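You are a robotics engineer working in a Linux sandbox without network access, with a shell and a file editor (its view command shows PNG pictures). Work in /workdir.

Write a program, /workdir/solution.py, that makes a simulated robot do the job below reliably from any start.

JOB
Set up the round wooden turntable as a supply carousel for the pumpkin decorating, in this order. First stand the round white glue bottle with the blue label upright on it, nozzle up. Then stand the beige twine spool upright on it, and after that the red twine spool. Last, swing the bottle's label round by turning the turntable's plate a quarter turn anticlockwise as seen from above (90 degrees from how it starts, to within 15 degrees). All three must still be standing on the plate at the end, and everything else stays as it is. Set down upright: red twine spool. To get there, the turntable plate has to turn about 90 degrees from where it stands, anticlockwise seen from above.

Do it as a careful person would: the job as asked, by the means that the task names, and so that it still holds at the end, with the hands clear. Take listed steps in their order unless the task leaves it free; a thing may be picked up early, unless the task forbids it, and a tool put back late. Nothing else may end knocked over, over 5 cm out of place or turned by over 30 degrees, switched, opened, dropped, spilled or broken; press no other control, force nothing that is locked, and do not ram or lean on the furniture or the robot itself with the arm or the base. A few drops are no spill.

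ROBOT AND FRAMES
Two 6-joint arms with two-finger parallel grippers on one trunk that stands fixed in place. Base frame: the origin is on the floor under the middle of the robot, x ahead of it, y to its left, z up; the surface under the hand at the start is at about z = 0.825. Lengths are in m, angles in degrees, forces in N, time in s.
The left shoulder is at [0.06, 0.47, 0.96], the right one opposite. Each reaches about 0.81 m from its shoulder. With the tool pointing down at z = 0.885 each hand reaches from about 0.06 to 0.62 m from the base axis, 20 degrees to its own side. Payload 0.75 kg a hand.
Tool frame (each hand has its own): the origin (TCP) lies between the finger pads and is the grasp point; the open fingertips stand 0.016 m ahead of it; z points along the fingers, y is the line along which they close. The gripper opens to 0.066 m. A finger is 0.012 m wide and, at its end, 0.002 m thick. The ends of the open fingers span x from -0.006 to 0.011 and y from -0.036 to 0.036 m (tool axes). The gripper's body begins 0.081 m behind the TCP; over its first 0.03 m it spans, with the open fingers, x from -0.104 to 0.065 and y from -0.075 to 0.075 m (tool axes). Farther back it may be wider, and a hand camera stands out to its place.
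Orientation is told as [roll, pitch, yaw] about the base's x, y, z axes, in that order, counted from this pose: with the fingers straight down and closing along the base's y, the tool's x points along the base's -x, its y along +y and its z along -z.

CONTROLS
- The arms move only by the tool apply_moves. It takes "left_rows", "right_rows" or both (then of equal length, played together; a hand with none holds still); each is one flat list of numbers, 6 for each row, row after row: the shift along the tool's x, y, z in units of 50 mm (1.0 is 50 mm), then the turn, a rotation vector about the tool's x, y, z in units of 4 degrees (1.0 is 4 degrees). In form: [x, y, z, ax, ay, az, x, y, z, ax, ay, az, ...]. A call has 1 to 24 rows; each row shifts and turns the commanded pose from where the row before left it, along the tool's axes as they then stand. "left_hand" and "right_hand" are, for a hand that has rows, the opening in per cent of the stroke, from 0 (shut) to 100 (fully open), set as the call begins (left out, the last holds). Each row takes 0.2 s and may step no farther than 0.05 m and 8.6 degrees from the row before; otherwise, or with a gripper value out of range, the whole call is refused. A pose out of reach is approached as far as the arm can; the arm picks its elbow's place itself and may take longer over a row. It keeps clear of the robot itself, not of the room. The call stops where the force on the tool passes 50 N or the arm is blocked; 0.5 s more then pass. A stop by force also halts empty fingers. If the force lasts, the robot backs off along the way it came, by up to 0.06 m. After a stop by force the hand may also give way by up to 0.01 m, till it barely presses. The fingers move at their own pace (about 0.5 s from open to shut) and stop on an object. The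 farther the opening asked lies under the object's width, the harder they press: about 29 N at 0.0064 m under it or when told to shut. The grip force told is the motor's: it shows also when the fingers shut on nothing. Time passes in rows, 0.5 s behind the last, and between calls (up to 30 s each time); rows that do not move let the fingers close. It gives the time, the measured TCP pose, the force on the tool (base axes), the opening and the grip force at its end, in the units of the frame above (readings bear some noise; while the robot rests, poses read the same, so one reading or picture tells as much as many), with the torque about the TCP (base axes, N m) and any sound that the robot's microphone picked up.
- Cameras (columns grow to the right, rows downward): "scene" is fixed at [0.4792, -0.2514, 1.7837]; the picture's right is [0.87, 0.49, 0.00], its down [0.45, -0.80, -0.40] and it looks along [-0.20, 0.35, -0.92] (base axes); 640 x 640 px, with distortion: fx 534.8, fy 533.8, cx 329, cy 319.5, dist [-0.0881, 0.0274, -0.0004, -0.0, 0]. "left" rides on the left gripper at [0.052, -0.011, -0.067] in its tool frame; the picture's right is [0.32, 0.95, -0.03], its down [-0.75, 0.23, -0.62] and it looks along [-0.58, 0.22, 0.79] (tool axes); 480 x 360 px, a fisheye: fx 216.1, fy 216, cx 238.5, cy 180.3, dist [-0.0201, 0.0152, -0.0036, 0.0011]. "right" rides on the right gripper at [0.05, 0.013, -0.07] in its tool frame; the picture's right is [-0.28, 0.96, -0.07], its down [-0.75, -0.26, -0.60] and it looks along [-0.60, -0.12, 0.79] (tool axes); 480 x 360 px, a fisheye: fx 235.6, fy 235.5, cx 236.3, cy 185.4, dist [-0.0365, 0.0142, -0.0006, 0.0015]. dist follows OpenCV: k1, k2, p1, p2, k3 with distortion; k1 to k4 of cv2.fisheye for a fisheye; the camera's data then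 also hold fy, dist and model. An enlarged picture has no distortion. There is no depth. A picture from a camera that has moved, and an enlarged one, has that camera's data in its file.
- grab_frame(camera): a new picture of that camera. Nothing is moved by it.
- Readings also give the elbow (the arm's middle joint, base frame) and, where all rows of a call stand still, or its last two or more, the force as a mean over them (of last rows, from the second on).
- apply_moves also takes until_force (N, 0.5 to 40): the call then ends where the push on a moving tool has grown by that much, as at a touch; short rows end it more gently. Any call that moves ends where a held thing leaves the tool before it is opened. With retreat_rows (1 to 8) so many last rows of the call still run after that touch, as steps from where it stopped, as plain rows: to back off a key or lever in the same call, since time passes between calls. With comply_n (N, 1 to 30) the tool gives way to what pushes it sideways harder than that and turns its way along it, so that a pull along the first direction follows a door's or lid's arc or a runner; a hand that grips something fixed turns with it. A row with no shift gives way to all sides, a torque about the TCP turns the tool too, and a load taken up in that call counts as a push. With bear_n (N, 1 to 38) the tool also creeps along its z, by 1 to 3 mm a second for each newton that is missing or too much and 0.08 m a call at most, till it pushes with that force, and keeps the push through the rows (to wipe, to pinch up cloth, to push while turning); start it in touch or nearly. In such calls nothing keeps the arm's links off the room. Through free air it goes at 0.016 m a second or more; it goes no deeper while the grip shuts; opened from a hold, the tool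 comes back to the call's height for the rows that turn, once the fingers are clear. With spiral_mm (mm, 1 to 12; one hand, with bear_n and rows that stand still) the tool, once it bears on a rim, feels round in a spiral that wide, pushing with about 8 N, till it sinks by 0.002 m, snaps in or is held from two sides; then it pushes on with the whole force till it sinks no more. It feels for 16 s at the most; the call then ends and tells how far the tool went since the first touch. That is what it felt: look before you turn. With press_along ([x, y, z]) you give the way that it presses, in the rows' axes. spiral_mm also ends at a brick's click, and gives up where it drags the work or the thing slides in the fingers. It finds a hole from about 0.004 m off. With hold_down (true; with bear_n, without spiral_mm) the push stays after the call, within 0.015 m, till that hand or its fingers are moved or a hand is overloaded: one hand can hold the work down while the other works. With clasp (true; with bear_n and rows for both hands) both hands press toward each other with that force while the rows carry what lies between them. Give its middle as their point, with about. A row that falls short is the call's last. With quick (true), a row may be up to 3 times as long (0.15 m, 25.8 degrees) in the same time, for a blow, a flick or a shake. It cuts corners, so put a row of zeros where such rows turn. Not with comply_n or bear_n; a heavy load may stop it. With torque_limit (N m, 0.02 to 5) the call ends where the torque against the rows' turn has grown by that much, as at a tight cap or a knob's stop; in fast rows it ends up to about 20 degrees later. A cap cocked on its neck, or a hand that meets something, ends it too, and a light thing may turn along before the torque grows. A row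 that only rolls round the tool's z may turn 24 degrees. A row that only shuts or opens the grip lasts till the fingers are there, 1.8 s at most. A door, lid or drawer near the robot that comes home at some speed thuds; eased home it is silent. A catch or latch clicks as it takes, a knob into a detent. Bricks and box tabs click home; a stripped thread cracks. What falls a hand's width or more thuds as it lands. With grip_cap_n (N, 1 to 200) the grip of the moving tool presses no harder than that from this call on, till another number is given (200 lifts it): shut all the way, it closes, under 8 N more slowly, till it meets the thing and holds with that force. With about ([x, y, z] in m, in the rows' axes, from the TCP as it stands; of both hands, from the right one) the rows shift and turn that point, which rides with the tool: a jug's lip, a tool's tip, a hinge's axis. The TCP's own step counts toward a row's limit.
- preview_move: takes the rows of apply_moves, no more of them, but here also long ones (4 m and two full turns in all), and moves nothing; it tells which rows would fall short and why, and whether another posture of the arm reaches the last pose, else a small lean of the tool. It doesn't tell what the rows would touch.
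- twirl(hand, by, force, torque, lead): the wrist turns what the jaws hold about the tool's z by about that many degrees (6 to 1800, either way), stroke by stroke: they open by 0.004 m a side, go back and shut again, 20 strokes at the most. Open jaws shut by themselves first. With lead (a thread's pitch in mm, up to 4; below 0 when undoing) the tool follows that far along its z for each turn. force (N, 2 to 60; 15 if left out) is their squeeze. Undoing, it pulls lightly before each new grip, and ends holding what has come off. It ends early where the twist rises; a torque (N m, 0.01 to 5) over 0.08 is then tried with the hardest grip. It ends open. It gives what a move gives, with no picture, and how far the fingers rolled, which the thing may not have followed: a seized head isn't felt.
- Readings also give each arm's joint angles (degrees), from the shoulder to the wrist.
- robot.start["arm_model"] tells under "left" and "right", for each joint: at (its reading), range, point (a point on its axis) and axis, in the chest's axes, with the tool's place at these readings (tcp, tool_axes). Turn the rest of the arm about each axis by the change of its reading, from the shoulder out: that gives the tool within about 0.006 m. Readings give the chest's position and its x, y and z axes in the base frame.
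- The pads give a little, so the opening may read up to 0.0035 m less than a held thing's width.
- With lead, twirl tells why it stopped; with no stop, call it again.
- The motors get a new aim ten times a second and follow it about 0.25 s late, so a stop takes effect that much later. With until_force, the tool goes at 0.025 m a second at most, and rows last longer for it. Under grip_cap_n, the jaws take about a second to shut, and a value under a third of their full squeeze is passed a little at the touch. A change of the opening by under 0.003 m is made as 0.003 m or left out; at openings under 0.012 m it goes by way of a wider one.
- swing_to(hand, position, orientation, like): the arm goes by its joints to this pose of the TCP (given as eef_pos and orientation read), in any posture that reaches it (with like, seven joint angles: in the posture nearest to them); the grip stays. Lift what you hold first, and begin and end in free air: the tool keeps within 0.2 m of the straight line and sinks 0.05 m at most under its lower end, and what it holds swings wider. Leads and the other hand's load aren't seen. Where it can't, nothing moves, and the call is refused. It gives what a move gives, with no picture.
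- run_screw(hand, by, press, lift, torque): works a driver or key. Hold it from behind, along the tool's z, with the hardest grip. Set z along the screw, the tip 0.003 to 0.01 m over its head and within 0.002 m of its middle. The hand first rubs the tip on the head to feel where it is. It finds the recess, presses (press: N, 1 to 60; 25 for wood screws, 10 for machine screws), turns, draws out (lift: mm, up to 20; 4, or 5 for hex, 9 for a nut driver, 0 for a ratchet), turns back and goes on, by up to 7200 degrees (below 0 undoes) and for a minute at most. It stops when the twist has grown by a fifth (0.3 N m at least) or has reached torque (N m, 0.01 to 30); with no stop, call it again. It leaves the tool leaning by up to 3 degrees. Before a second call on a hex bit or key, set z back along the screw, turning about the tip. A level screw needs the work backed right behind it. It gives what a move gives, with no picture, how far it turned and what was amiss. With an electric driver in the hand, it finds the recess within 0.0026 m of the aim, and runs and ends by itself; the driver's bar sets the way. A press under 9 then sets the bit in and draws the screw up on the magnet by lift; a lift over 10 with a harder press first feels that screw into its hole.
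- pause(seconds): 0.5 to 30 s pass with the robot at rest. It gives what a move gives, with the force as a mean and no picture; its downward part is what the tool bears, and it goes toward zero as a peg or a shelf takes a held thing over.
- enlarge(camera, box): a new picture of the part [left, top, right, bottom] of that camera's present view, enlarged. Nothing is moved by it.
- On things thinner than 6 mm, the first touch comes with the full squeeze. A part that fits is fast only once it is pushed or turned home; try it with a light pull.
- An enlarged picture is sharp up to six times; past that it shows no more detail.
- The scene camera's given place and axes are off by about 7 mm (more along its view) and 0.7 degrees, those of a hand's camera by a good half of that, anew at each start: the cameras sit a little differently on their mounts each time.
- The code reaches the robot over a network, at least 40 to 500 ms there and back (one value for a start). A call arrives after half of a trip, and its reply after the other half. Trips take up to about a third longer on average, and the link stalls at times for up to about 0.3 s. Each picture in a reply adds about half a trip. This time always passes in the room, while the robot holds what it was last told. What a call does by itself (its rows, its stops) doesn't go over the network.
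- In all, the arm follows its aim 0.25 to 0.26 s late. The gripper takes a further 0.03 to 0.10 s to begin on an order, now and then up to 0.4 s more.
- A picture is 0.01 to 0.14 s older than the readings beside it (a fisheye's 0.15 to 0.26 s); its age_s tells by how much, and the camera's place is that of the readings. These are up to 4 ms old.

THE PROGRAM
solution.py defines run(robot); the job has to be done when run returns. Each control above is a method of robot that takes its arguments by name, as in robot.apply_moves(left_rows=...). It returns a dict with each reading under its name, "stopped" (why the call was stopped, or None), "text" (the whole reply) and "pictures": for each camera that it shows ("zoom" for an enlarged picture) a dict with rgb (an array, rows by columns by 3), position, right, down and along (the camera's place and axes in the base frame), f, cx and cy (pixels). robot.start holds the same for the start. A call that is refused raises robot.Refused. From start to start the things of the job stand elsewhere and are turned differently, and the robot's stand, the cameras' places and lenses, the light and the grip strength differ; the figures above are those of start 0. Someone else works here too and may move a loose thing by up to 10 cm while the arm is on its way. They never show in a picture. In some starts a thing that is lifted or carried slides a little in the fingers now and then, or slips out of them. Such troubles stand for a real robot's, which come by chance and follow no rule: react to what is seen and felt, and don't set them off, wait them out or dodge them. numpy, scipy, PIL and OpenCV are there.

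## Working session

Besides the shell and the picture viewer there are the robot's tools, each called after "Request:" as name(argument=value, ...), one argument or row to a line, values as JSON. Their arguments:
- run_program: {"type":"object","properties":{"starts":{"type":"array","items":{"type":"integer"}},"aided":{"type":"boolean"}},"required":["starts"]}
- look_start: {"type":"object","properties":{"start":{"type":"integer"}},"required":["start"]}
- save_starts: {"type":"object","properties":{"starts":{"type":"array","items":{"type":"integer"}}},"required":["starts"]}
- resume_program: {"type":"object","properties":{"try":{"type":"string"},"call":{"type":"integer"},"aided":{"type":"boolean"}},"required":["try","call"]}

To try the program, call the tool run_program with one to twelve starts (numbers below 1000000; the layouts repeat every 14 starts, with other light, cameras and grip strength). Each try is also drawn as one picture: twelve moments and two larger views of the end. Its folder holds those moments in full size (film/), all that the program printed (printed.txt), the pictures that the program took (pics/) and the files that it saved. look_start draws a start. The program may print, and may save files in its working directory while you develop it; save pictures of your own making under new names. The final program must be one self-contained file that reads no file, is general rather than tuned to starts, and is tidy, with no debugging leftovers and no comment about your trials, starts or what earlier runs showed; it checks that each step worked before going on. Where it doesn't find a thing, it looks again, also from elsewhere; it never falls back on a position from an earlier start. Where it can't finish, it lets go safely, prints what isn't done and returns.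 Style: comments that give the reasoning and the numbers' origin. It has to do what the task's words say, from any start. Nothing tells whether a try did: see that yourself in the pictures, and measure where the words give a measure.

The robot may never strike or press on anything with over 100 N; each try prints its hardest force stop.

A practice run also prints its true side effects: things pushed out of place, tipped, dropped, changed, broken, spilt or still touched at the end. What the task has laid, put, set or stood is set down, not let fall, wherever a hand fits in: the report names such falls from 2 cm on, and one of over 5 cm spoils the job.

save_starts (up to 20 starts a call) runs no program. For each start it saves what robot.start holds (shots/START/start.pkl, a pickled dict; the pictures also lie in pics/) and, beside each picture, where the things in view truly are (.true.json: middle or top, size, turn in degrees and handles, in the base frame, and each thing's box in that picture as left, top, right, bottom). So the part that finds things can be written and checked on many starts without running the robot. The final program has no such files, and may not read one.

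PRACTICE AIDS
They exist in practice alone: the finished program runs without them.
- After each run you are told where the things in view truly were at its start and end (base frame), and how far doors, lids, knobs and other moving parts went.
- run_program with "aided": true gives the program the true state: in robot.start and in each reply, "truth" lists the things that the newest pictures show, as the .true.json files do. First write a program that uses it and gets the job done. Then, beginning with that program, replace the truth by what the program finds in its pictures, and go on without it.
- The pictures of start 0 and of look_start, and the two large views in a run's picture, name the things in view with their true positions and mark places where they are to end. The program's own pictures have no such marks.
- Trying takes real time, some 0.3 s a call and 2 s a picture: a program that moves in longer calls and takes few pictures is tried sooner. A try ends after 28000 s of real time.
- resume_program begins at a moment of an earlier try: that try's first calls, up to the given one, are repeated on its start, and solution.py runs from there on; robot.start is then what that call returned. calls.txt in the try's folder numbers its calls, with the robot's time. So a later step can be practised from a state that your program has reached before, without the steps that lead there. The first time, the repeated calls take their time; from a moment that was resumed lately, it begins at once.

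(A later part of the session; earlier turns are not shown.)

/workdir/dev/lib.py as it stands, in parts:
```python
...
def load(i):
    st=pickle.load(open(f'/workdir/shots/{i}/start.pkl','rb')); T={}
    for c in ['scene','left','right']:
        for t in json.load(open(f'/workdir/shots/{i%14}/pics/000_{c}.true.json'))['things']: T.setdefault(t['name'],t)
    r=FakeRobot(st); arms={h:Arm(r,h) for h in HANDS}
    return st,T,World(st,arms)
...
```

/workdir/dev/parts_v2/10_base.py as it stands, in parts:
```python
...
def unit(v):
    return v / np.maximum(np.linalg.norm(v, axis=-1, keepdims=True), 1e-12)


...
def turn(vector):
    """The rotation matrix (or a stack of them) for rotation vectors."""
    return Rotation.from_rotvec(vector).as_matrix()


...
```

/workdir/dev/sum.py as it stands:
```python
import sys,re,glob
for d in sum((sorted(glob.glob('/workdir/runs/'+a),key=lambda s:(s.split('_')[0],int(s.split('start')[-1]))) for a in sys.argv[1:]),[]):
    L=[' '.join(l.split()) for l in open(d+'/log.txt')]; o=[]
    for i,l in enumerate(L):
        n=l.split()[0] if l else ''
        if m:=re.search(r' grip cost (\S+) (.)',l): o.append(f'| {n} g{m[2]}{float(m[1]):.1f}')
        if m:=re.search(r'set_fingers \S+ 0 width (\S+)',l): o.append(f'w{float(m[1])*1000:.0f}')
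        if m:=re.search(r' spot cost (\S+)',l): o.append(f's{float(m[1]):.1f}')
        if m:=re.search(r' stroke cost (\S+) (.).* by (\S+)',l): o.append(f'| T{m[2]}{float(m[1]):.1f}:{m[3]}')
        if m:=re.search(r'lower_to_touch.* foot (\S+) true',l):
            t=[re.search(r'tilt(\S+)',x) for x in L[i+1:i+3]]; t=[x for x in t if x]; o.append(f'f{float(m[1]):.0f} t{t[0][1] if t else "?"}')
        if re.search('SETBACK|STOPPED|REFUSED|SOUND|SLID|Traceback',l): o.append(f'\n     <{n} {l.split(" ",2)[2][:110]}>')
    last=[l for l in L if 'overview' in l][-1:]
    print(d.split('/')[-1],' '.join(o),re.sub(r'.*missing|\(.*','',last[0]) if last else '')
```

```bash
cd /workdir && cat dev/build.sh && cp -r parts dev/parts_v3 && dev/build.sh final && wc -l solution.py && python3 -c "import solution" && ls; cat dev/harness.py 2>/dev/null | head -150
```

```text
#!/bin/sh
cd /workdir; cat parts/*.py > solution.py; [ "$1" = final ] || cat dev/harness.py >> solution.py; python3 -m py_compile solution.py
1504 solution.py
__pycache__
dev
parts
pics
runs
shots
solution.py
start0
v


# ---- development harness (not part of the final program)
import pickle, time, traceback, functools
_run = run
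def run(robot):
    np.set_printoptions(precision=1, suppress=True, linewidth=200)
    out = open('log.txt', 'w'); tape = []; snaps = {}; S = {'clock': 0, 'depth': 0}; T = {}
    N = {'turntable':'turntable','glue bottle':'craft glue bottle','beige spool':'jute twine spool','red spool':'red twine spool'}
    def P(*a): print(f"{len(tape):3d} {S['clock']:5.1f}", ' ' * S['depth'], *a, file=out, flush=True)
    class Rec:
        start = robot.start; Refused = robot.Refused
        def __getattr__(s, n):
            def f(**k):
                try: r = getattr(robot, n)(**k)
                except robot.Refused as e: tape.append((n, k, str(e))); P('REFUSED', n, e); raise
                tape.append((n, k, r)); S['clock'] = r.get('clock', S['clock'])
                for t in r.get('truth', []): T[t['name']] = t
                if 'left_ft_force' in r: S['r'] = r
                if r.get('stopped'): P('STOPPED', n, r['stopped'])
                for key in r:
                    if 'sound' in key or 'hear' in key: P('SOUND', r[key])
                return r
            return f
    def est(w, t):
        if not t.support: return t.name[:3] + ':lost'
        m, a, r, l = w.where(t); q = T.get(N[t.name])
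        if t is w.plate: m = m + UP * l / 2
        s = f"{t.name[:3]}:{t.support[0]}{'L' if t.lying else ''}"
        s += f"e{(m - q.get('centre', q.get('top'))) * 1000}" if q else f"{m * 1000}"
        if t.support in HANDS: s += f" tilt{np.arccos(a[2, 2]) / DEG:.1f}/{q and q.get('tilt')} in{w.part(w.mean, (t, 'pose'))[[0, 1, 2, 3, 4]] * [1e3, 1e3, 1e3, 57.3, 57.3]}"
        return s
    def hook(cls, name, after=None, before=None):
        f = getattr(cls, name); f = getattr(f, '__wrapped__', f)
        @functools.wraps(f)
        def g(self, *a, **k):
            if before and (b := before(self, *a, **k)) is not None: P(name, b)
            t0 = time.process_time(); S['depth'] += 1
            try: r = f(self, *a, **k)
            except Setback as e:
                if not getattr(e, 'told', 0): P('SETBACK', name, e); e.told = 1
                raise
            finally: S['depth'] -= 1
            if after: P(name, after(self, r, *a, **k), f'({time.process_time() - t0:.1f}s)' if time.process_time() - t0 > 1.5 else '')
            return r
        setattr(cls, name, g)
    def shares(w, v):
        snaps[len(tape)] = dict(n=len(tape), cam=v.camera, mean=w.mean.copy(), cov=w.cov.copy(), sup=[(t.support, t.lying) for t in [w.plate] + w.things], arms={h: (a.joints.copy(), a.width) for h, a in w.arms.items()})
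        return ' '.join('-' if (x := t.support and w.share(v, t, w.mean)) is None else f'{x:.2f}' for t in [w.plate] + w.things)
    F = lambda arm: np.array(S['r'][arm.hand + '_ft_force'])
    hook(World, 'update', lambda w, r, v: f"{v.camera} [{shares(w, v)}] " + ' '.join(est(w, t) for t in r))
    hook(World, 'follow_slide', lambda w, r, v, t: f"{S['sh']:.2f}->{w.share(v, t, w.mean) or 0:.2f} {'SLID' if (S['m'] != w.mean).any() else ''} {est(w, t)} w{w.arms[t.support].width}", before=lambda w, v, t: S.update(sh=w.share(v, t, w.mean) or 0, m=w.mean.copy()))
    hook(World, 'find', lambda w, r, v, t: f"{v.camera} {bool(r)} [{shares(w, v)}] {est(w, t)}")
    hook(Job, 'overview', lambda j, r: f"missing {[t.name for t in r]} turned {j.turned / DEG:.1f} true {T.get('turntable plate', {}).get('now')}")
    for n in ('pick_up', 'put_down'): hook(Job, n, before=lambda j, t: t.name)
    hook(Job, 'turn_plate', before=lambda j, a: a / DEG); hook(Job, 'back_off', before=lambda j: '')
    hook(Job, 'swing', lambda j, r, arm, q: f"{arm.hand} q{q / DEG} d{(arm.joints - q) / DEG}")
    hook(Job, 'line', lambda j, r, arm, p, a, **k: f"{arm.hand} {p * 1000} d{(j.world.tool(arm.hand)[0] - p) * 1000} F{F(arm)} q{arm.joints / DEG}")
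    hook(Job, 'lower_to_touch', lambda j, r, arm, d: f"{j.world.tool(arm.hand)[0] * 1000} F{F(arm)} foot " + (f"{(j.world.where(t)[0][2] - j.world.where(t)[3] / 2 - j.world.height('plate')) * 1000:.1f} true {T.get(N[t.name], {}).get('foot_top_z')} {T.get('turntable', {}).get('top')}" if (t := j.world.held_by(arm.hand)) else ''))
    hook(Arm, 'set_fingers', lambda a, r, p: f"{a.hand} {p} width {a.width}")
    learnt = []; _learn = Arm.learn
    def learn(a, wanted):
        if a.anchored: learnt.append(dict(n=len(tape), hand=a.hand, wanted=wanted, q=a.joints, aim=a.aim, way=a.way, width=a.width))
        _learn(a, wanted)
    Arm.learn = learn
    _cheapest = Planner.cheapest
    def ch(options, complaint): S['cost'] = min([o[0] for o in options], default=np.inf); return _cheapest(options, complaint)
    Planner.cheapest = staticmethod(ch)
    hook(Planner, 'grip', lambda p, r, t: f"cost {S['cost']:.2f} {r[0].hand} off{(r[1] - p.world.where(t)[0]) * 1000} z{r[2][:, 2] * 57.3}")
    hook(Planner, 'spot', lambda p, r, arm, t: f"cost {S['cost']:.2f} off{r[0] * 1000} axis{r[1]}")
    hook(Planner, 'stroke', lambda p, r, a: f"cost {S['cost']:.2f} {r[0].hand} bearing {r[1] / DEG:.0f} z{r[2][:, 2] * 57.3} by {r[3] / DEG:.0f}")
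    try: _run(Rec())
    except Exception: P(traceback.format_exc()); raise
    finally:
        pickle.dump(learnt, open('learnt.pkl', 'wb'))
        if 'on_view' not in globals(): pickle.dump((robot.start, tape), open('tape.pkl', 'wb')); pickle.dump(list(snaps.values()), open('snaps.pkl', 'wb'))
```

Request:
run_program(
  starts=[201,202,203,204,205,206],
  aided=false,
)

```text
start 201: the program ran to its end; ended at 205 s after 125 calls; force stops 0; side effects: none; picture: runs/013_start201/film.png
truly, at the start (base frame, m): craft glue bottle middle [0.49, 0.244, 0.84], turned -87.0 degrees; turntable top [0.421, 0.036, 0.86], turned 100.0 degrees; jute twine spool middle [0.384, -0.187, 0.864], turned 79.0 degrees; red twine spool middle [0.616, 0.272, 0.864], turned -95.0 degrees; turntable plate middle [0.421, 0.036, 0.85], turned to -0.0 degrees (shut 0.0, open 360.0); houseleek rosette middle [0.582, -0.185, 0.836], turned -64.0 degrees; green aeonium rosette middle [0.656, -0.241, 0.839], turned -45.0 degrees; glue tip cap middle [0.564, 0.248, 0.84], turned -87.0 degrees; green senecio sprig middle [0.554, 0.344, 0.827], turned -58.0 degrees
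truly, at the end (base frame, m): craft glue bottle middle [0.421, 0.123, 0.939], turned -33.0 degrees; turntable top [0.421, 0.036, 0.86], turned -168.0 degrees; jute twine spool middle [0.503, -0.004, 0.907], turned -177.0 degrees; red twine spool middle [0.345, -0.013, 0.907], turned -23.0 degrees; turntable plate middle [0.421, 0.036, 0.85], turned to 92.2 degrees (shut 0.0, open 360.0); watch chain sprig middle [0.552, 0.504, 0.824], turned -94.0 degrees; purple aeonium rosette middle [0.564, 0.726, 0.845], turned -87.0 degrees
truly, parts that move: turntable plate turns from 0 (shut) to 360 (open) degrees: -0 at the start, -1.5 to 92.3 on the way, 92.2 at the end
Done: all three stand on the plate, which is turned by 92 degrees.

start 202: the program ran to its end; ended at 225 s after 144 calls; force stops 0; side effects: none; picture: runs/013_start202/film.png
truly, at the start (base frame, m): craft glue bottle middle [0.474, 0.274, 0.75], turned -85.0 degrees; turntable top [0.418, 0.076, 0.764], turned 91.0 degrees; jute twine spool middle [0.359, -0.115, 0.771], turned 132.0 degrees; red twine spool middle [0.627, 0.255, 0.771], turned 14.0 degrees; turntable plate middle [0.418, 0.076, 0.756], turned to 0.0 degrees (shut 0.0, open 360.0); glue tip cap middle [0.541, 0.28, 0.75], turned -85.0 degrees; green senecio sprig middle [0.559, 0.351, 0.737], turned -79.0 degrees; houseleek rosette middle [0.631, -0.095, 0.745], turned -32.0 degrees; green senecio sprig middle [0.59, 0.413, 0.74], turned -85.0 degrees; watch chain sprig middle [0.594, 0.429, 0.746], turned -85.0 degrees; green senecio sprig middle [0.619, 0.405, 0.738], turned -85.0 degrees; green senecio sprig middle [0.671, 0.317, 0.737], turned -81.0 degrees
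truly, at the end (base frame, m): craft glue bottle middle [0.416, 0.156, 0.835], turned -32.0 degrees; turntable top [0.418, 0.076, 0.764], turned 180.0 degrees; jute twine spool middle [0.484, 0.041, 0.807], turned -138.0 degrees; red twine spool middle [0.354, 0.038, 0.807], turned 77.0 degrees; turntable plate middle [0.418, 0.076, 0.756], turned to 89.4 degrees (shut 0.0, open 360.0)
truly, parts that move: turntable plate turns from 0 (shut) to 360 (open) degrees: 0 at the start, -3.2 to 90.6 on the way, 89.4 at the end
Setback: the left arm stopped: stopped in row 6 (left hand): the held thing left the tool; the commanded pose is now the measured one.
Done: all three stand on the plate, which is turned by 89 degrees.

start 203: the program ran to its end; ended at 203 s after 124 calls; force stops 0; side effects: none; picture: runs/013_start203/film.png
truly, at the start (base frame, m): craft glue bottle middle [0.488, 0.26, 0.767], turned -88.0 degrees; turntable top [0.422, 0.073, 0.783], turned -88.0 degrees; jute twine spool middle [0.425, -0.119, 0.79], turned 149.0 degrees; red twine spool middle [0.647, 0.247, 0.79], turned 115.0 degrees; turntable plate middle [0.422, 0.073, 0.774], turned to 0.0 degrees (shut 0.0, open 360.0); glue tip cap middle [0.557, 0.263, 0.767], turned -88.0 degrees; green senecio sprig middle [0.537, 0.432, 0.754], turned -109.0 degrees; green senecio sprig middle [0.614, 0.395, 0.756], turned -88.0 degrees; watch chain sprig middle [0.62, 0.411, 0.763], turned -88.0 degrees; green senecio sprig middle [0.659, 0.317, 0.754], turned -64.0 degrees; green senecio sprig middle [0.644, 0.385, 0.754], turned -88.0 degrees; green senecio sprig middle [0.662, 0.426, 0.76], turned -88.0 degrees; green senecio sprig middle [0.674, 0.393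, 0.756], turned -88.0 degrees; watch chain sprig middle [0.646, 0.467, 0.754], turned -88.0 degrees; watch chain sprig middle [0.595, 0.489, 0.751], turned -88.0 degrees; pink sedum tip middle [0.647, 0.483, 0.758], turned -88.0 degrees
truly, at the end (base frame, m): craft glue bottle middle [0.43, 0.157, 0.856], turned -39.0 degrees; turntable top [0.422, 0.073, 0.783], turned 0.0 degrees; jute twine spool middle [0.489, 0.036, 0.828], turned -114.0 degrees; red twine spool middle [0.354, 0.035, 0.828], turned 179.0 degrees; turntable plate middle [0.422, 0.073, 0.774], turned to 87.9 degrees (shut 0.0, open 360.0)
truly, parts that move: turntable plate turns from 0 (shut) to 360 (open) degrees: 0 at the start, -1.7 to 88.7 on the way, 87.9 at the end
Done: all three stand on the plate, which is turned by 88 degrees.

start 204: the program ran to its end; ended at 192 s after 124 calls; force stops 0; side effects: none; picture: runs/013_start204/film.png
truly, at the start (base frame, m): craft glue bottle middle [0.481, 0.197, 0.833], turned -93.0 degrees; turntable top [0.419, -0.026, 0.847], turned 15.0 degrees; jute twine spool middle [0.344, -0.193, 0.857], turned -164.0 degrees; red twine spool middle [0.652, 0.161, 0.857], turned 134.0 degrees; turntable plate middle [0.419, -0.026, 0.838], turned to 0.0 degrees (shut 0.0, open 360.0); glue tip cap middle [0.555, 0.193, 0.833], turned -93.0 degrees; green senecio sprig middle [0.549, 0.333, 0.819], turned -123.0 degrees; green senecio sprig middle [0.629, 0.33, 0.822], turned -93.0 degrees; watch chain sprig middle [0.637, 0.346, 0.829], turned -93.0 degrees; houseleek rosette middle [0.604, -0.203, 0.828], turned -118.0 degrees; green senecio sprig middle [0.684, 0.248, 0.819], turned -41.0 degrees; green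 senecio sprig middle [0.66, 0.316, 0.82], turned -93.0 degrees
truly, at the end (base frame, m): craft glue bottle middle [0.43, 0.064, 0.925], turned -52.0 degrees; turntable top [0.419, -0.026, 0.847], turned 101.0 degrees; jute twine spool middle [0.483, -0.069, 0.895], turned -66.0 degrees; red twine spool middle [0.348, -0.061, 0.895], turned -156.0 degrees; turntable plate middle [0.419, -0.026, 0.838], turned to 85.9 degrees (shut 0.0, open 360.0)
truly, parts that move: turntable plate turns from 0 (shut) to 360 (open) degrees: 0 at the start, -2 to 86.8 on the way, 85.9 at the end
Done: all three stand on the plate, which is turned by 85 degrees.

start 205: the program ran to its end; ended at 204 s after 129 calls; force stops 0; side effects: none; picture: runs/013_start205/film.png
truly, at the start (base frame, m): craft glue bottle middle [0.488, 0.255, 0.768], turned -94.0 degrees; turntable top [0.353, 0.099, 0.785], turned -90.0 degrees; jute twine spool middle [0.324, -0.126, 0.791], turned -34.0 degrees; red twine spool middle [0.702, 0.202, 0.791], turned -2.0 degrees; turntable plate middle [0.353, 0.099, 0.776], turned to -0.0 degrees (shut 0.0, open 360.0); houseleek rosette middle [0.5, -0.102, 0.764], turned -92.0 degrees; glue tip cap middle [0.555, 0.251, 0.768], turned -94.0 degrees; green senecio sprig middle [0.574, 0.347, 0.755], turned -107.0 degrees; green aeonium rosette middle [0.566, -0.21, 0.767], turned -136.0 degrees; green senecio sprig middle [0.625, 0.374, 0.758], turned -94.0 degrees; watch chain sprig middle [0.631, 0.389, 0.764], turned -93.0 degrees; green senecio sprig middle [0.652, 0.361, 0.756], turned -94.0 degrees; green senecio sprig middle [0.679, 0.3, 0.755], turned -111.0 degrees; watch chain sprig middle [0.583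, 0.487, 0.752], turned -46.0 degrees; green senecio sprig middle [0.674, 0.4, 0.761], turned -94.0 degrees; watch chain sprig middle [0.663, 0.442, 0.755], turned -93.0 degrees
truly, at the end (base frame, m): craft glue bottle middle [0.356, 0.183, 0.856], turned -49.0 degrees; turntable top [0.353, 0.099, 0.785], turned -5.0 degrees; jute twine spool middle [0.424, 0.058, 0.829], turned 57.0 degrees; red twine spool middle [0.284, 0.063, 0.829], turned 57.0 degrees; turntable plate middle [0.353, 0.099, 0.776], turned to 85.8 degrees (shut 0.0, open 360.0); glue tip cap middle [0.356, 0.183, 0.924], turned -49.0 degrees
truly, parts that move: turntable plate turns from 0 (shut) to 360 (open) degrees: -0 at the start, -3.2 to 86.6 on the way, 85.8 at the end
Done: all three stand on the plate, which is turned by 86 degrees.

start 206: the program ran to its end; ended at 262 s after 143 calls; force stops 0; side effects: none; picture: runs/013_start206/film.png
truly, at the start (base frame, m): craft glue bottle middle [0.509, 0.221, 0.832], turned -86.0 degrees; turntable top [0.401, 0.004, 0.852], turned -90.0 degrees; jute twine spool middle [0.497, -0.211, 0.858], turned -137.0 degrees; red twine spool middle [0.674, 0.216, 0.858], turned -75.0 degrees; turntable plate middle [0.401, 0.004, 0.842], turned to 0.0 degrees (shut 0.0, open 360.0); glue tip cap middle [0.583, 0.226, 0.832], turned -86.0 degrees; houseleek rosette middle [0.651, -0.138, 0.828], turned -96.0 degrees; green senecio sprig middle [0.563, 0.355, 0.819], turned -44.0 degrees; green aeonium rosette middle [0.691, -0.26, 0.831], turned -32.0 degrees
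truly, at the end (base frame, m): craft glue bottle middle [0.402, 0.096, 0.93], turned -49.0 degrees; turntable top [0.401, 0.004, 0.852], turned 0.0 degrees; jute twine spool middle [0.478, -0.042, 0.901], turned -22.0 degrees; red twine spool middle [0.324, -0.042, 0.901], turned -13.0 degrees; turntable plate middle [0.401, 0.004, 0.842], turned to 89.7 degrees (shut 0.0, open 360.0); watch chain sprig middle [0.592, 0.496, 0.816], turned -58.0 degrees
truly, parts that move: turntable plate turns from 0 (shut) to 360 (open) degrees: 0 at the start, -2 to 90 on the way, 89.7 at the end
Setback: the left arm stopped: stopped in row 6 (left hand): the held thing left the tool; the commanded pose is now the measured one.
Done: all three stand on the plate, which is turned by 90 degrees.
```

```bash
cd /workdir && for s in 202 206; do echo == $s; cut -c1-200 runs/013_start$s/calls.txt | sed -n 1,45p; done; grep -n "STOPPED" runs/012_start12/log.txt
```

```text
== 202
1 4.2 s apply_moves
2 5.0 s swing_to
3 10.4 s apply_moves
4 11.2 s swing_to
5 11.3 s grab_frame
6 18.3 s apply_moves
7 19.4 s pause
8 19.5 s grab_frame
9 23.2 s apply_moves
10 24.3 s pause
11 24.4 s grab_frame
12 26.5 s apply_moves
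13 27.6 s pause
14 27.7 s grab_frame
15 29.8 s apply_moves
16 30.9 s pause
17 31.0 s grab_frame
18 32.9 s apply_moves
19 35.1 s apply_moves
20 36.4 s apply_moves
21 38.2 s apply_moves
22 39.8 s apply_moves
23 43.4 s apply_moves
24 44.2 s swing_to
25 44.4 s enlarge
26 49.0 s apply_moves
27 50.1 s pause
28 50.2 s grab_frame
29 53.9 s apply_moves
30 55.0 s pause
31 55.1 s grab_frame
32 57.0 s apply_moves
33 58.1 s pause
34 58.2 s grab_frame
35 60.4 s apply_moves
36 61.5 s pause
37 61.6 s grab_frame
38 63.6 s apply_moves
39 66.0 s apply_moves
40 67.1 s pause
41 67.2 s grab_frame
42 73.6 s apply_moves
43 76.8 s apply_moves
44 76.9 s grab_frame
45 78.6 s pause
== 206
1 4.8 s apply_moves
2 5.8 s swing_to
3 10.9 s apply_moves
4 12.0 s swing_to
5 12.4 s grab_frame
6 20.6 s apply_moves
7 21.9 s pause
8 22.3 s grab_frame
9 25.8 s apply_moves
10 27.1 s pause
11 27.5 s grab_frame
12 29.6 s apply_moves
13 30.7 s apply_moves
14 32.0 s pause
15 32.4 s grab_frame
16 34.7 s apply_moves
17 36.0 s pause
18 36.4 s grab_frame
19 38.6 s apply_moves
20 41.0 s apply_moves
21 42.5 s apply_moves
22 44.5 s apply_moves
23 46.4 s apply_moves
24 50.5 s apply_moves
25 51.5 s swing_to
26 51.9 s enlarge
27 57.2 s apply_moves
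28 58.5 s pause
29 58.9 s grab_frame
30 62.6 s apply_moves
31 64.0 s pause
32 64.3 s grab_frame
33 66.7 s apply_moves
34 68.0 s pause
35 68.3 s grab_frame
36 70.6 s apply_moves
37 72.0 s pause
38 72.3 s grab_frame
39 74.6 s apply_moves
40 77.3 s apply_moves
41 78.6 s pause
42 79.0 s grab_frame
43 85.7 s apply_moves
44 89.3 s apply_moves
45 89.6 s grab_frame
25: 22  41.4    STOPPED apply_moves stopped in row 10 (left hand): the held thing left the tool; the commanded pose is now the measured one
```

View /workdir/runs/013_start202/film.png

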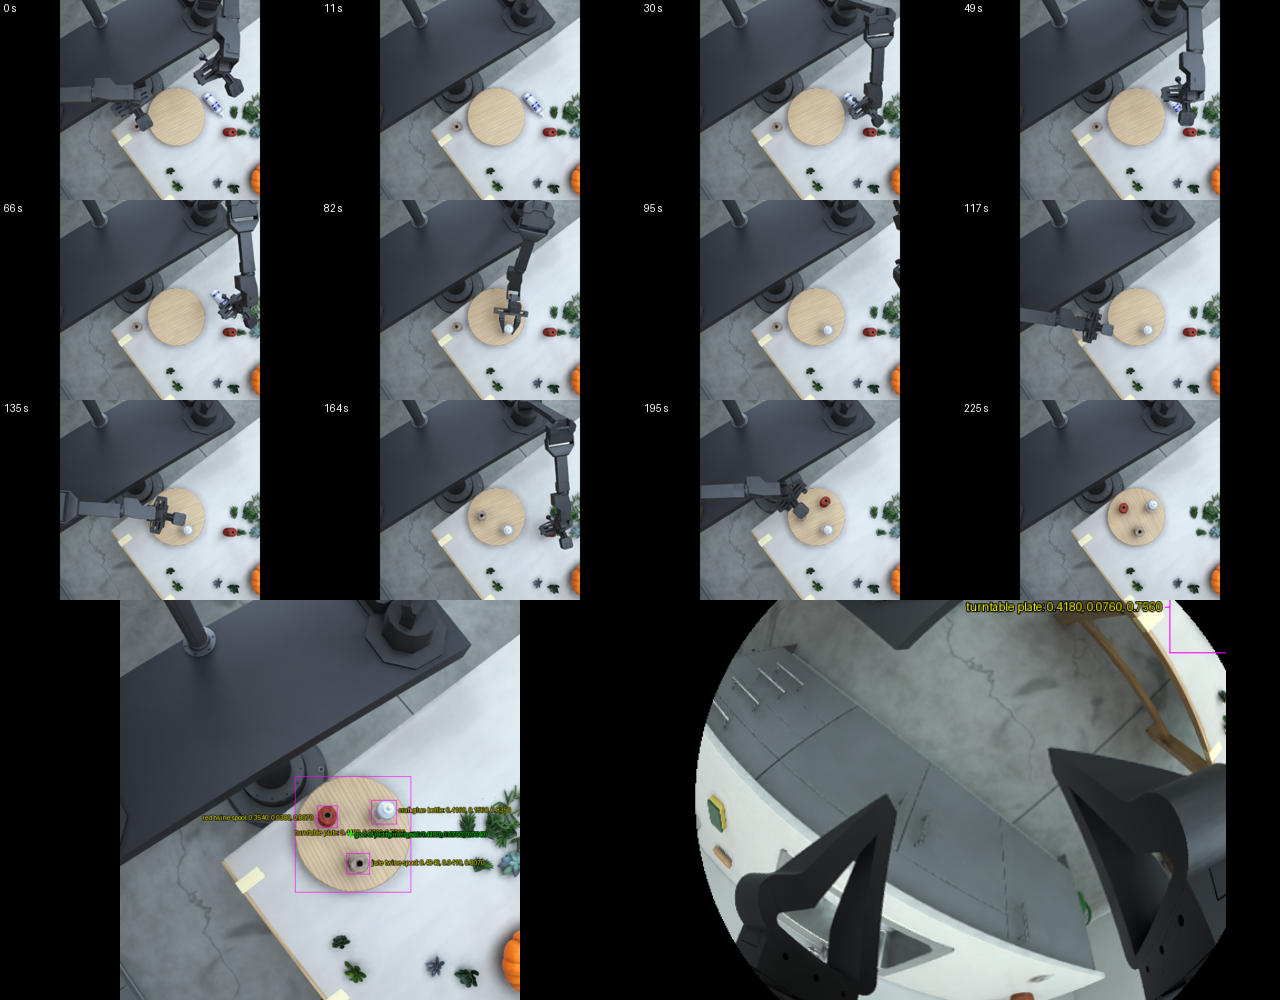

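```bash
cd /workdir && grep -h "SLID" runs/01[0-2]*/log.txt | cut -c1-170; python3 dev/sum.py '012*' | cut -c1-260
```

```text
 98 186.2   follow_slide 0.71->0.87 SLID red:le[-3.   1.6  5.4] tilt5.8/6 in[  10.3    0.5   18.6   -0.1 -154.3] w0.0422 
 21  34.7   follow_slide 0.72->0.93 SLID glu:le[2.7 2.6 7.1] tilt89.3/90 in[   3.9   -0.6    4.8   -1.1 -105.9] w0.0457 
 87 142.5   follow_slide 0.53->0.90 SLID red:le[-7.3 -1.7  3.2] tilt0.2/0 in[  20.6    0.1   31.9    0.5 -145. ] w0.0437 
 86 160.4   follow_slide 0.48->0.94 SLID red:le[0.7 0.7 2.5] tilt1.3/0 in[  30.1   -0.1   46.7    0.1 -146.1] w0.0416 
 56  94.3   follow_slide 0.48->0.95 SLID bei:re[3.9 0.8 4.5] tilt2.0/1 in[  16.8   -0.3   32.5   -0.8 -156.8] w0.0423 
 60  98.9   follow_slide 0.68->0.95 SLID bei:re[ 4.  -0.6  3.9] tilt1.4/1 in[  17.6   -0.5   36.3   -0.5 -158.4] w0.0423 
 92 143.1   follow_slide 0.73->0.91 SLID red:le[1.  0.6 2.9] tilt3.4/1 in[  10.2   -0.3   19.2   -0.7 -158.2] w0.0423 
 61 103.5   follow_slide 0.67->0.93 SLID bei:re[1.3 5.8 2.3] tilt0.6/1 in[   8.1   -0.7   15.4   -0.1 -154.9] w0.0444 
 69 110.9   follow_slide 0.73->0.90 SLID bei:re[ 1.3  6.7 -8.1] tilt0.8/0 in[  12.4   -0.7   23.6   -0.5 -153.4] w0.0444 
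 89 142.3   follow_slide 0.56->0.98 SLID red:le[-4.6  9.6 -1. ] tilt1.0/0 in[   8.9    3.2   15.8   -1.3 -149.4] w0.045 
012_start12 | 8 gl1.2 w45 s0.1 
     <22 STOPPED apply_moves stopped in row 10 (left hand): the held thing left the tool; the commanded pose is now the> 
     <22 SOUND thud> 
     <22 SETBACK swing the left arm stopped: stopped in row 10 (left hand): the held thing left the tool; the commanded> w0 | 31 gl2.9 w46 s0.1 f0 t0.5/1 | 66 gr0.5 w48 s0.0 f-1 t1.6/1 | 101 gl0.3 w48 s0.0 f1 t0.7/0 | Tl0.0:99 w0  [] turned 88.7 true 88.7
012_start14 | 8 gl0.4 w45 s0.0 f4 t0.5/1 | 41 gr0.1 w44 s0.0 f2 t0.7/0 | 74 gl0.1 w42 s0.0 f9 t5.8/6 
     <98 follow_slide 0.71->0.87 SLID red:le[-3. 1.6 5.4] tilt5.8/6 in[ 10.3 0.5 18.6 -0.1 -154.3] w0.0422> | Tr0.1:94 w0  [] turned 90.0 true 89.7
012_start15 | 8 gl0.8 w46 
     <21 follow_slide 0.72->0.93 SLID glu:le[2.7 2.6 7.1] tilt89.3/90 in[ 3.9 -0.6 4.8 -1.1 -105.9] w0.0457> s0.1 f-6 t0.3/0 | 43 gr0.2 w47 s0.0 f2 t0.7/0 | 76 gl0.3 w47 s0.0 f0 t0.3/0 | Tr0.1:95 w0  [] turned 89.3 true 88.9
012_start16 | 8 gl2.3 w44 s0.3 f1 t0.2/1 | 42 gr0.1 w43 s0.0 f2 t1.1/1 | 74 gl0.1 w44 
     <87 follow_slide 0.53->0.90 SLID red:le[-7.3 -1.7 3.2] tilt0.2/0 in[ 20.6 0.1 31.9 0.5 -145. ] w0.0437> s0.0 f-1 t0.7/0 | Tr0.2:95 w0  [] turned 91.1 true 90.6
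012_start17 | 9 gl0.8 w46 s0.4 f3 t0.9/1 | 43 gr0.1 w44 s0.0 f1 t0.4/0 | 76 gl0.1 w44 s0.0 f1 t0.7/0 | Tr0.3:95 w0  [] turned 89.5 true 89.3
012_start18 | 8 gl1.5 w39 s0.8 f5 t0.2/0 | 43 gr0.0 w39 s0.0 f0 t0.6/1 | 76 gl0.1 w38 s0.0 f1 t0.5/0 | Tr0.1:96 w0  [] turned 90.2 true 90.5
012_start19 | 8 gl1.9 w45 s0.2 f3 t0.4/2 | 41 gr0.1 w42 s0.0 f0 t0.7/0 | 73 gl0.1 w41 
     <86 follow_slide 0.48->0.94 SLID red:le[0.7 0.7 2.5] tilt1.3/0 in[ 30.1 -0.1 46.7 0.1 -146.1] w0.0416> s0.0 f4 t0.8/1 | Tr0.0:94 w0  [] turned 90.9 true 91.0
012_start20 | 8 gl1.7 w41 s0.3 f2 t0.7/1 | 42 gr0.1 w42 s0.0 f-1 t0.7/0 | 74 gl0.1 w40 s0.0 f-2 t0.3/0 | Tr0.4:95 w0  [] turned 86.6 true 86.5
012_start21 | 8 gl1.9 w42 s0.2 f-0 t0.7/1 | 43 gr0.1 w42 
     <56 follow_slide 0.48->0.95 SLID bei:re[3.9 0.8 4.5] tilt2.0/1 in[ 16.8 -0.3 32.5 -0.8 -156.8] w0.0423> s0.0 
     <60 follow_slide 0.68->0.95 SLID bei:re[ 4. -0.6 3.9] tilt1.4/1 in[ 17.6 -0.5 36.3 -0.5 -158.4] w0.0423> f2 t0.8/0 | 75 gl0.1 w44 s0.0 
     <92 follow_slide 0.73->0.91 SLID red:le[1. 0.6 2.9] tilt3.4/1 in[ 10.2 -0.3 19.2 -0.7 -158.2] w0.0423> f3 t0.7/1 | Tr0.2:96 w0  [] turned 90.7 true 90.6 
012_start22 | 8 gl1.1 w45 s0.0 f-8 t0.4/2 | 44 gr0.3 w44 s0.1 
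     <61 follow_slide 0.67->0.93 SLID bei:re[1.3 5.8 2.3] tilt0.6/1 in[ 8.1 -0.7 15.4 -0.1 -154.9] w0.0444> f0 t0.8/0 
     <69 follow_slide 0.73->0.90 SLID bei:re[ 1.3 6.7 -8.1] tilt0.8/0 in[ 12.4 -0.7 23.6 -0.5 -153.4] w0.0444> | 76 gl0.2 w45 
     <89 follow_slide 0.56->0.98 SLID red:le[-4.6 9.6 -1. ] tilt1.0/0 in[ 8.9 3.2 15.8 -1.3 -149.4] w0.045> s0.0 f2 t1.4/2 | Tr0.6:94 w0  [] turned 89.7 true 89.5
012_start23 | 8 gl0.5 w41 s0.0 f2 t0.4/2 | 42 gr0.1 w41 s0.0 f1 t0.3/1 | 75 gl1.3 w41 s0.3 f0 t1.3/2 | Tr1.8:97 w0  [] turned 89.2 true 89.5
012_start24 | 8 gl0.8 w45 s0.4 f3 t0.1/1 | 42 gr0.1 w43 s0.0 f3 t0.4/3 | 74 gl0.1 w43 s0.1 f-0 t0.5/0 | Tr0.0:96 w0  [] turned 90.4 true 90.1
```

```bash
cd /workdir && cat > dev/t15.py <<'EOF'
import sys,glob,pickle,re
sys.path.insert(0,'/workdir')
import numpy as np
from solution import *
np.set_printoptions(precision=0,suppress=True,linewidth=200)
for d in sorted(glob.glob('runs/01[0-2]_*')):
    start,tape=pickle.load(open(d+'/tape.pkl','rb'))
    L=open(d+'/log.txt').read().split('\n')
    i=next(k for k,l in enumerate(L) if ' spot cost' in l); n=int(L[i].split()[0])
    j=next(k for k in range(i,len(L)) if ' swing left' in L[k] or 'STOPPED' in L[k]); m=int(L[j].split()[0])
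    r=next(t[2] for t in tape[:n][::-1] if 'left_eef_pos' in t[2])
    p=np.array(r['left_eef_pos']);A=Rotation.from_euler('xyz',r['left_orientation'],degrees=True).as_matrix()@TOOL_DOWN
    P=[p]
    for t in tape[n:m]:
        for row in np.reshape(t[1].get('left_rows',[]),(-1,6)):
            p=p+A@row[:3]*.05;A=A@turn(row[3:]*4*DEG);P.append(p)
    P=np.array(P);T={t['name']:t for t in start['truth']}
    red=np.array(T['red twine spool']['centre']) if 'red twine spool' in T else np.zeros(3)
    u=unit((P[-1]-P[0])*[1,1,0]);dev=(P-P[0])@np.cross(UP,u)
    print(d[5:],len(P),P[0]*1000,P[len(P)//2]*1000,P[-1]*1000,'dev %.0f %.0f'%(dev.min()*1000,dev.max()*1000),'zmax %.0f'%((P[:,2].max()-P[0,2])*1000),'red %.0f'%(np.linalg.norm((P-red)[:,:2],axis=1).min()*1000),'v %.0f'%(np.linalg.norm(np.diff(P,axis=0),axis=1).max()*5000))
EOF
python3 dev/t15.py
```

```text
010_start1 39 [453. 308. 957.] [508. 157. 997.] [479.  85. 970.] dev -5 37 zmax 118 red 167 v 198
010_start13 42 [152. 992. 901.] [ 298. 1051.  970.] [374. 961. 909.] dev -10 80 zmax 194 red 80 v 204
010_start2 37 [538. 125. 947.] [557. -47. 982.] [518. -78. 935.] dev -4 37 zmax 122 red 133 v 212
010_start9 41 [496. 262. 888.] [520. 134. 922.] [432.  98. 870.] dev -0 69 zmax 150 red 177 v 186
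011_start10 39 [524. 220. 951.] [ 562.   74. 1037.] [490.   5. 963.] dev -24 64 zmax 213 red 130 v 221
011_start11 41 [516. 244. 856.] [540.  97. 918.] [452.  71. 867.] dev -0 74 zmax 191 red 129 v 198
011_start12 40 [490. 210. 976.] [ 453.   75. 1051.] [319.  34. 998.] dev -34 71 zmax 178 red 144 v 177
011_start3 39 [477. 310. 945.] [ 536.  185. 1002.] [457. 104. 949.] dev -18 72 zmax 172 red 103 v 188
011_start4 38 [502. 307. 855.] [571. 156. 931.] [509. 102. 866.] dev 0 65 zmax 200 red 111 v 206
011_start5 38 [508. 247. 961.] [ 565.  109. 1046.] [530.  55. 967.] dev -20 45 zmax 204 red 103 v 218
011_start6 39 [490. 276. 868.] [528. 101. 931.] [469.  69. 872.] dev -0 57 zmax 190 red 123 v 202
011_start7 39 [499. 270. 887.] [557. 117. 953.] [504.  77. 886.] dev -2 55 zmax 192 red 120 v 209
011_start8 42 [488. 196. 955.] [ 532.   27. 1046.] [501. -12. 951.] dev -14 39 zmax 203 red 138 v 183
012_start12 25 [491. 209. 975.] [ 552.  121. 1013.] [ 524.   40. 1131.] dev -0 44 zmax 156 red 113 v 69
012_start14 38 [462. 267. 967.] [ 510.  147. 1037.] [452.  79. 982.] dev -24 57 zmax 188 red 144 v 193
012_start15 36 [452. 304. 969.] [ 528.  194. 1037.] [478.  88. 978.] dev -21 65 zmax 185 red 135 v 198
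012_start16 36 [547. 125. 944.] [592. -15. 994.] [522. -79. 948.] dev -6 64 zmax 138 red 117 v 210
012_start17 39 [480. 310. 946.] [515. 151. 999.] [460. 106. 945.] dev -14 53 zmax 168 red 127 v 188
012_start18 38 [498. 310. 853.] [568. 148. 926.] [513. 103. 861.] dev -0 60 zmax 197 red 116 v 207
012_start19 38 [507. 249. 961.] [ 557.  100. 1045.] [522.  53. 969.] dev -20 42 zmax 202 red 108 v 217
012_start20 38 [490. 275. 866.] [531. 103. 937.] [473.  65. 872.] dev -0 57 zmax 193 red 121 v 204
012_start21 39 [503. 269. 887.] [550. 115. 951.] [498.  78. 887.] dev -3 53 zmax 190 red 123 v 207
012_start22 41 [491. 202. 964.] [ 546.   50. 1060.] [500. -16. 969.] dev -21 54 zmax 212 red 120 v 187
012_start23 42 [496. 257. 888.] [522. 132. 925.] [427.  97. 871.] dev 0 74 zmax 152 red 175 v 185
012_start24 39 [512. 219. 950.] [ 558.   80. 1027.] [486.   6. 954.] dev -21 65 zmax 203 red 137 v 219
```

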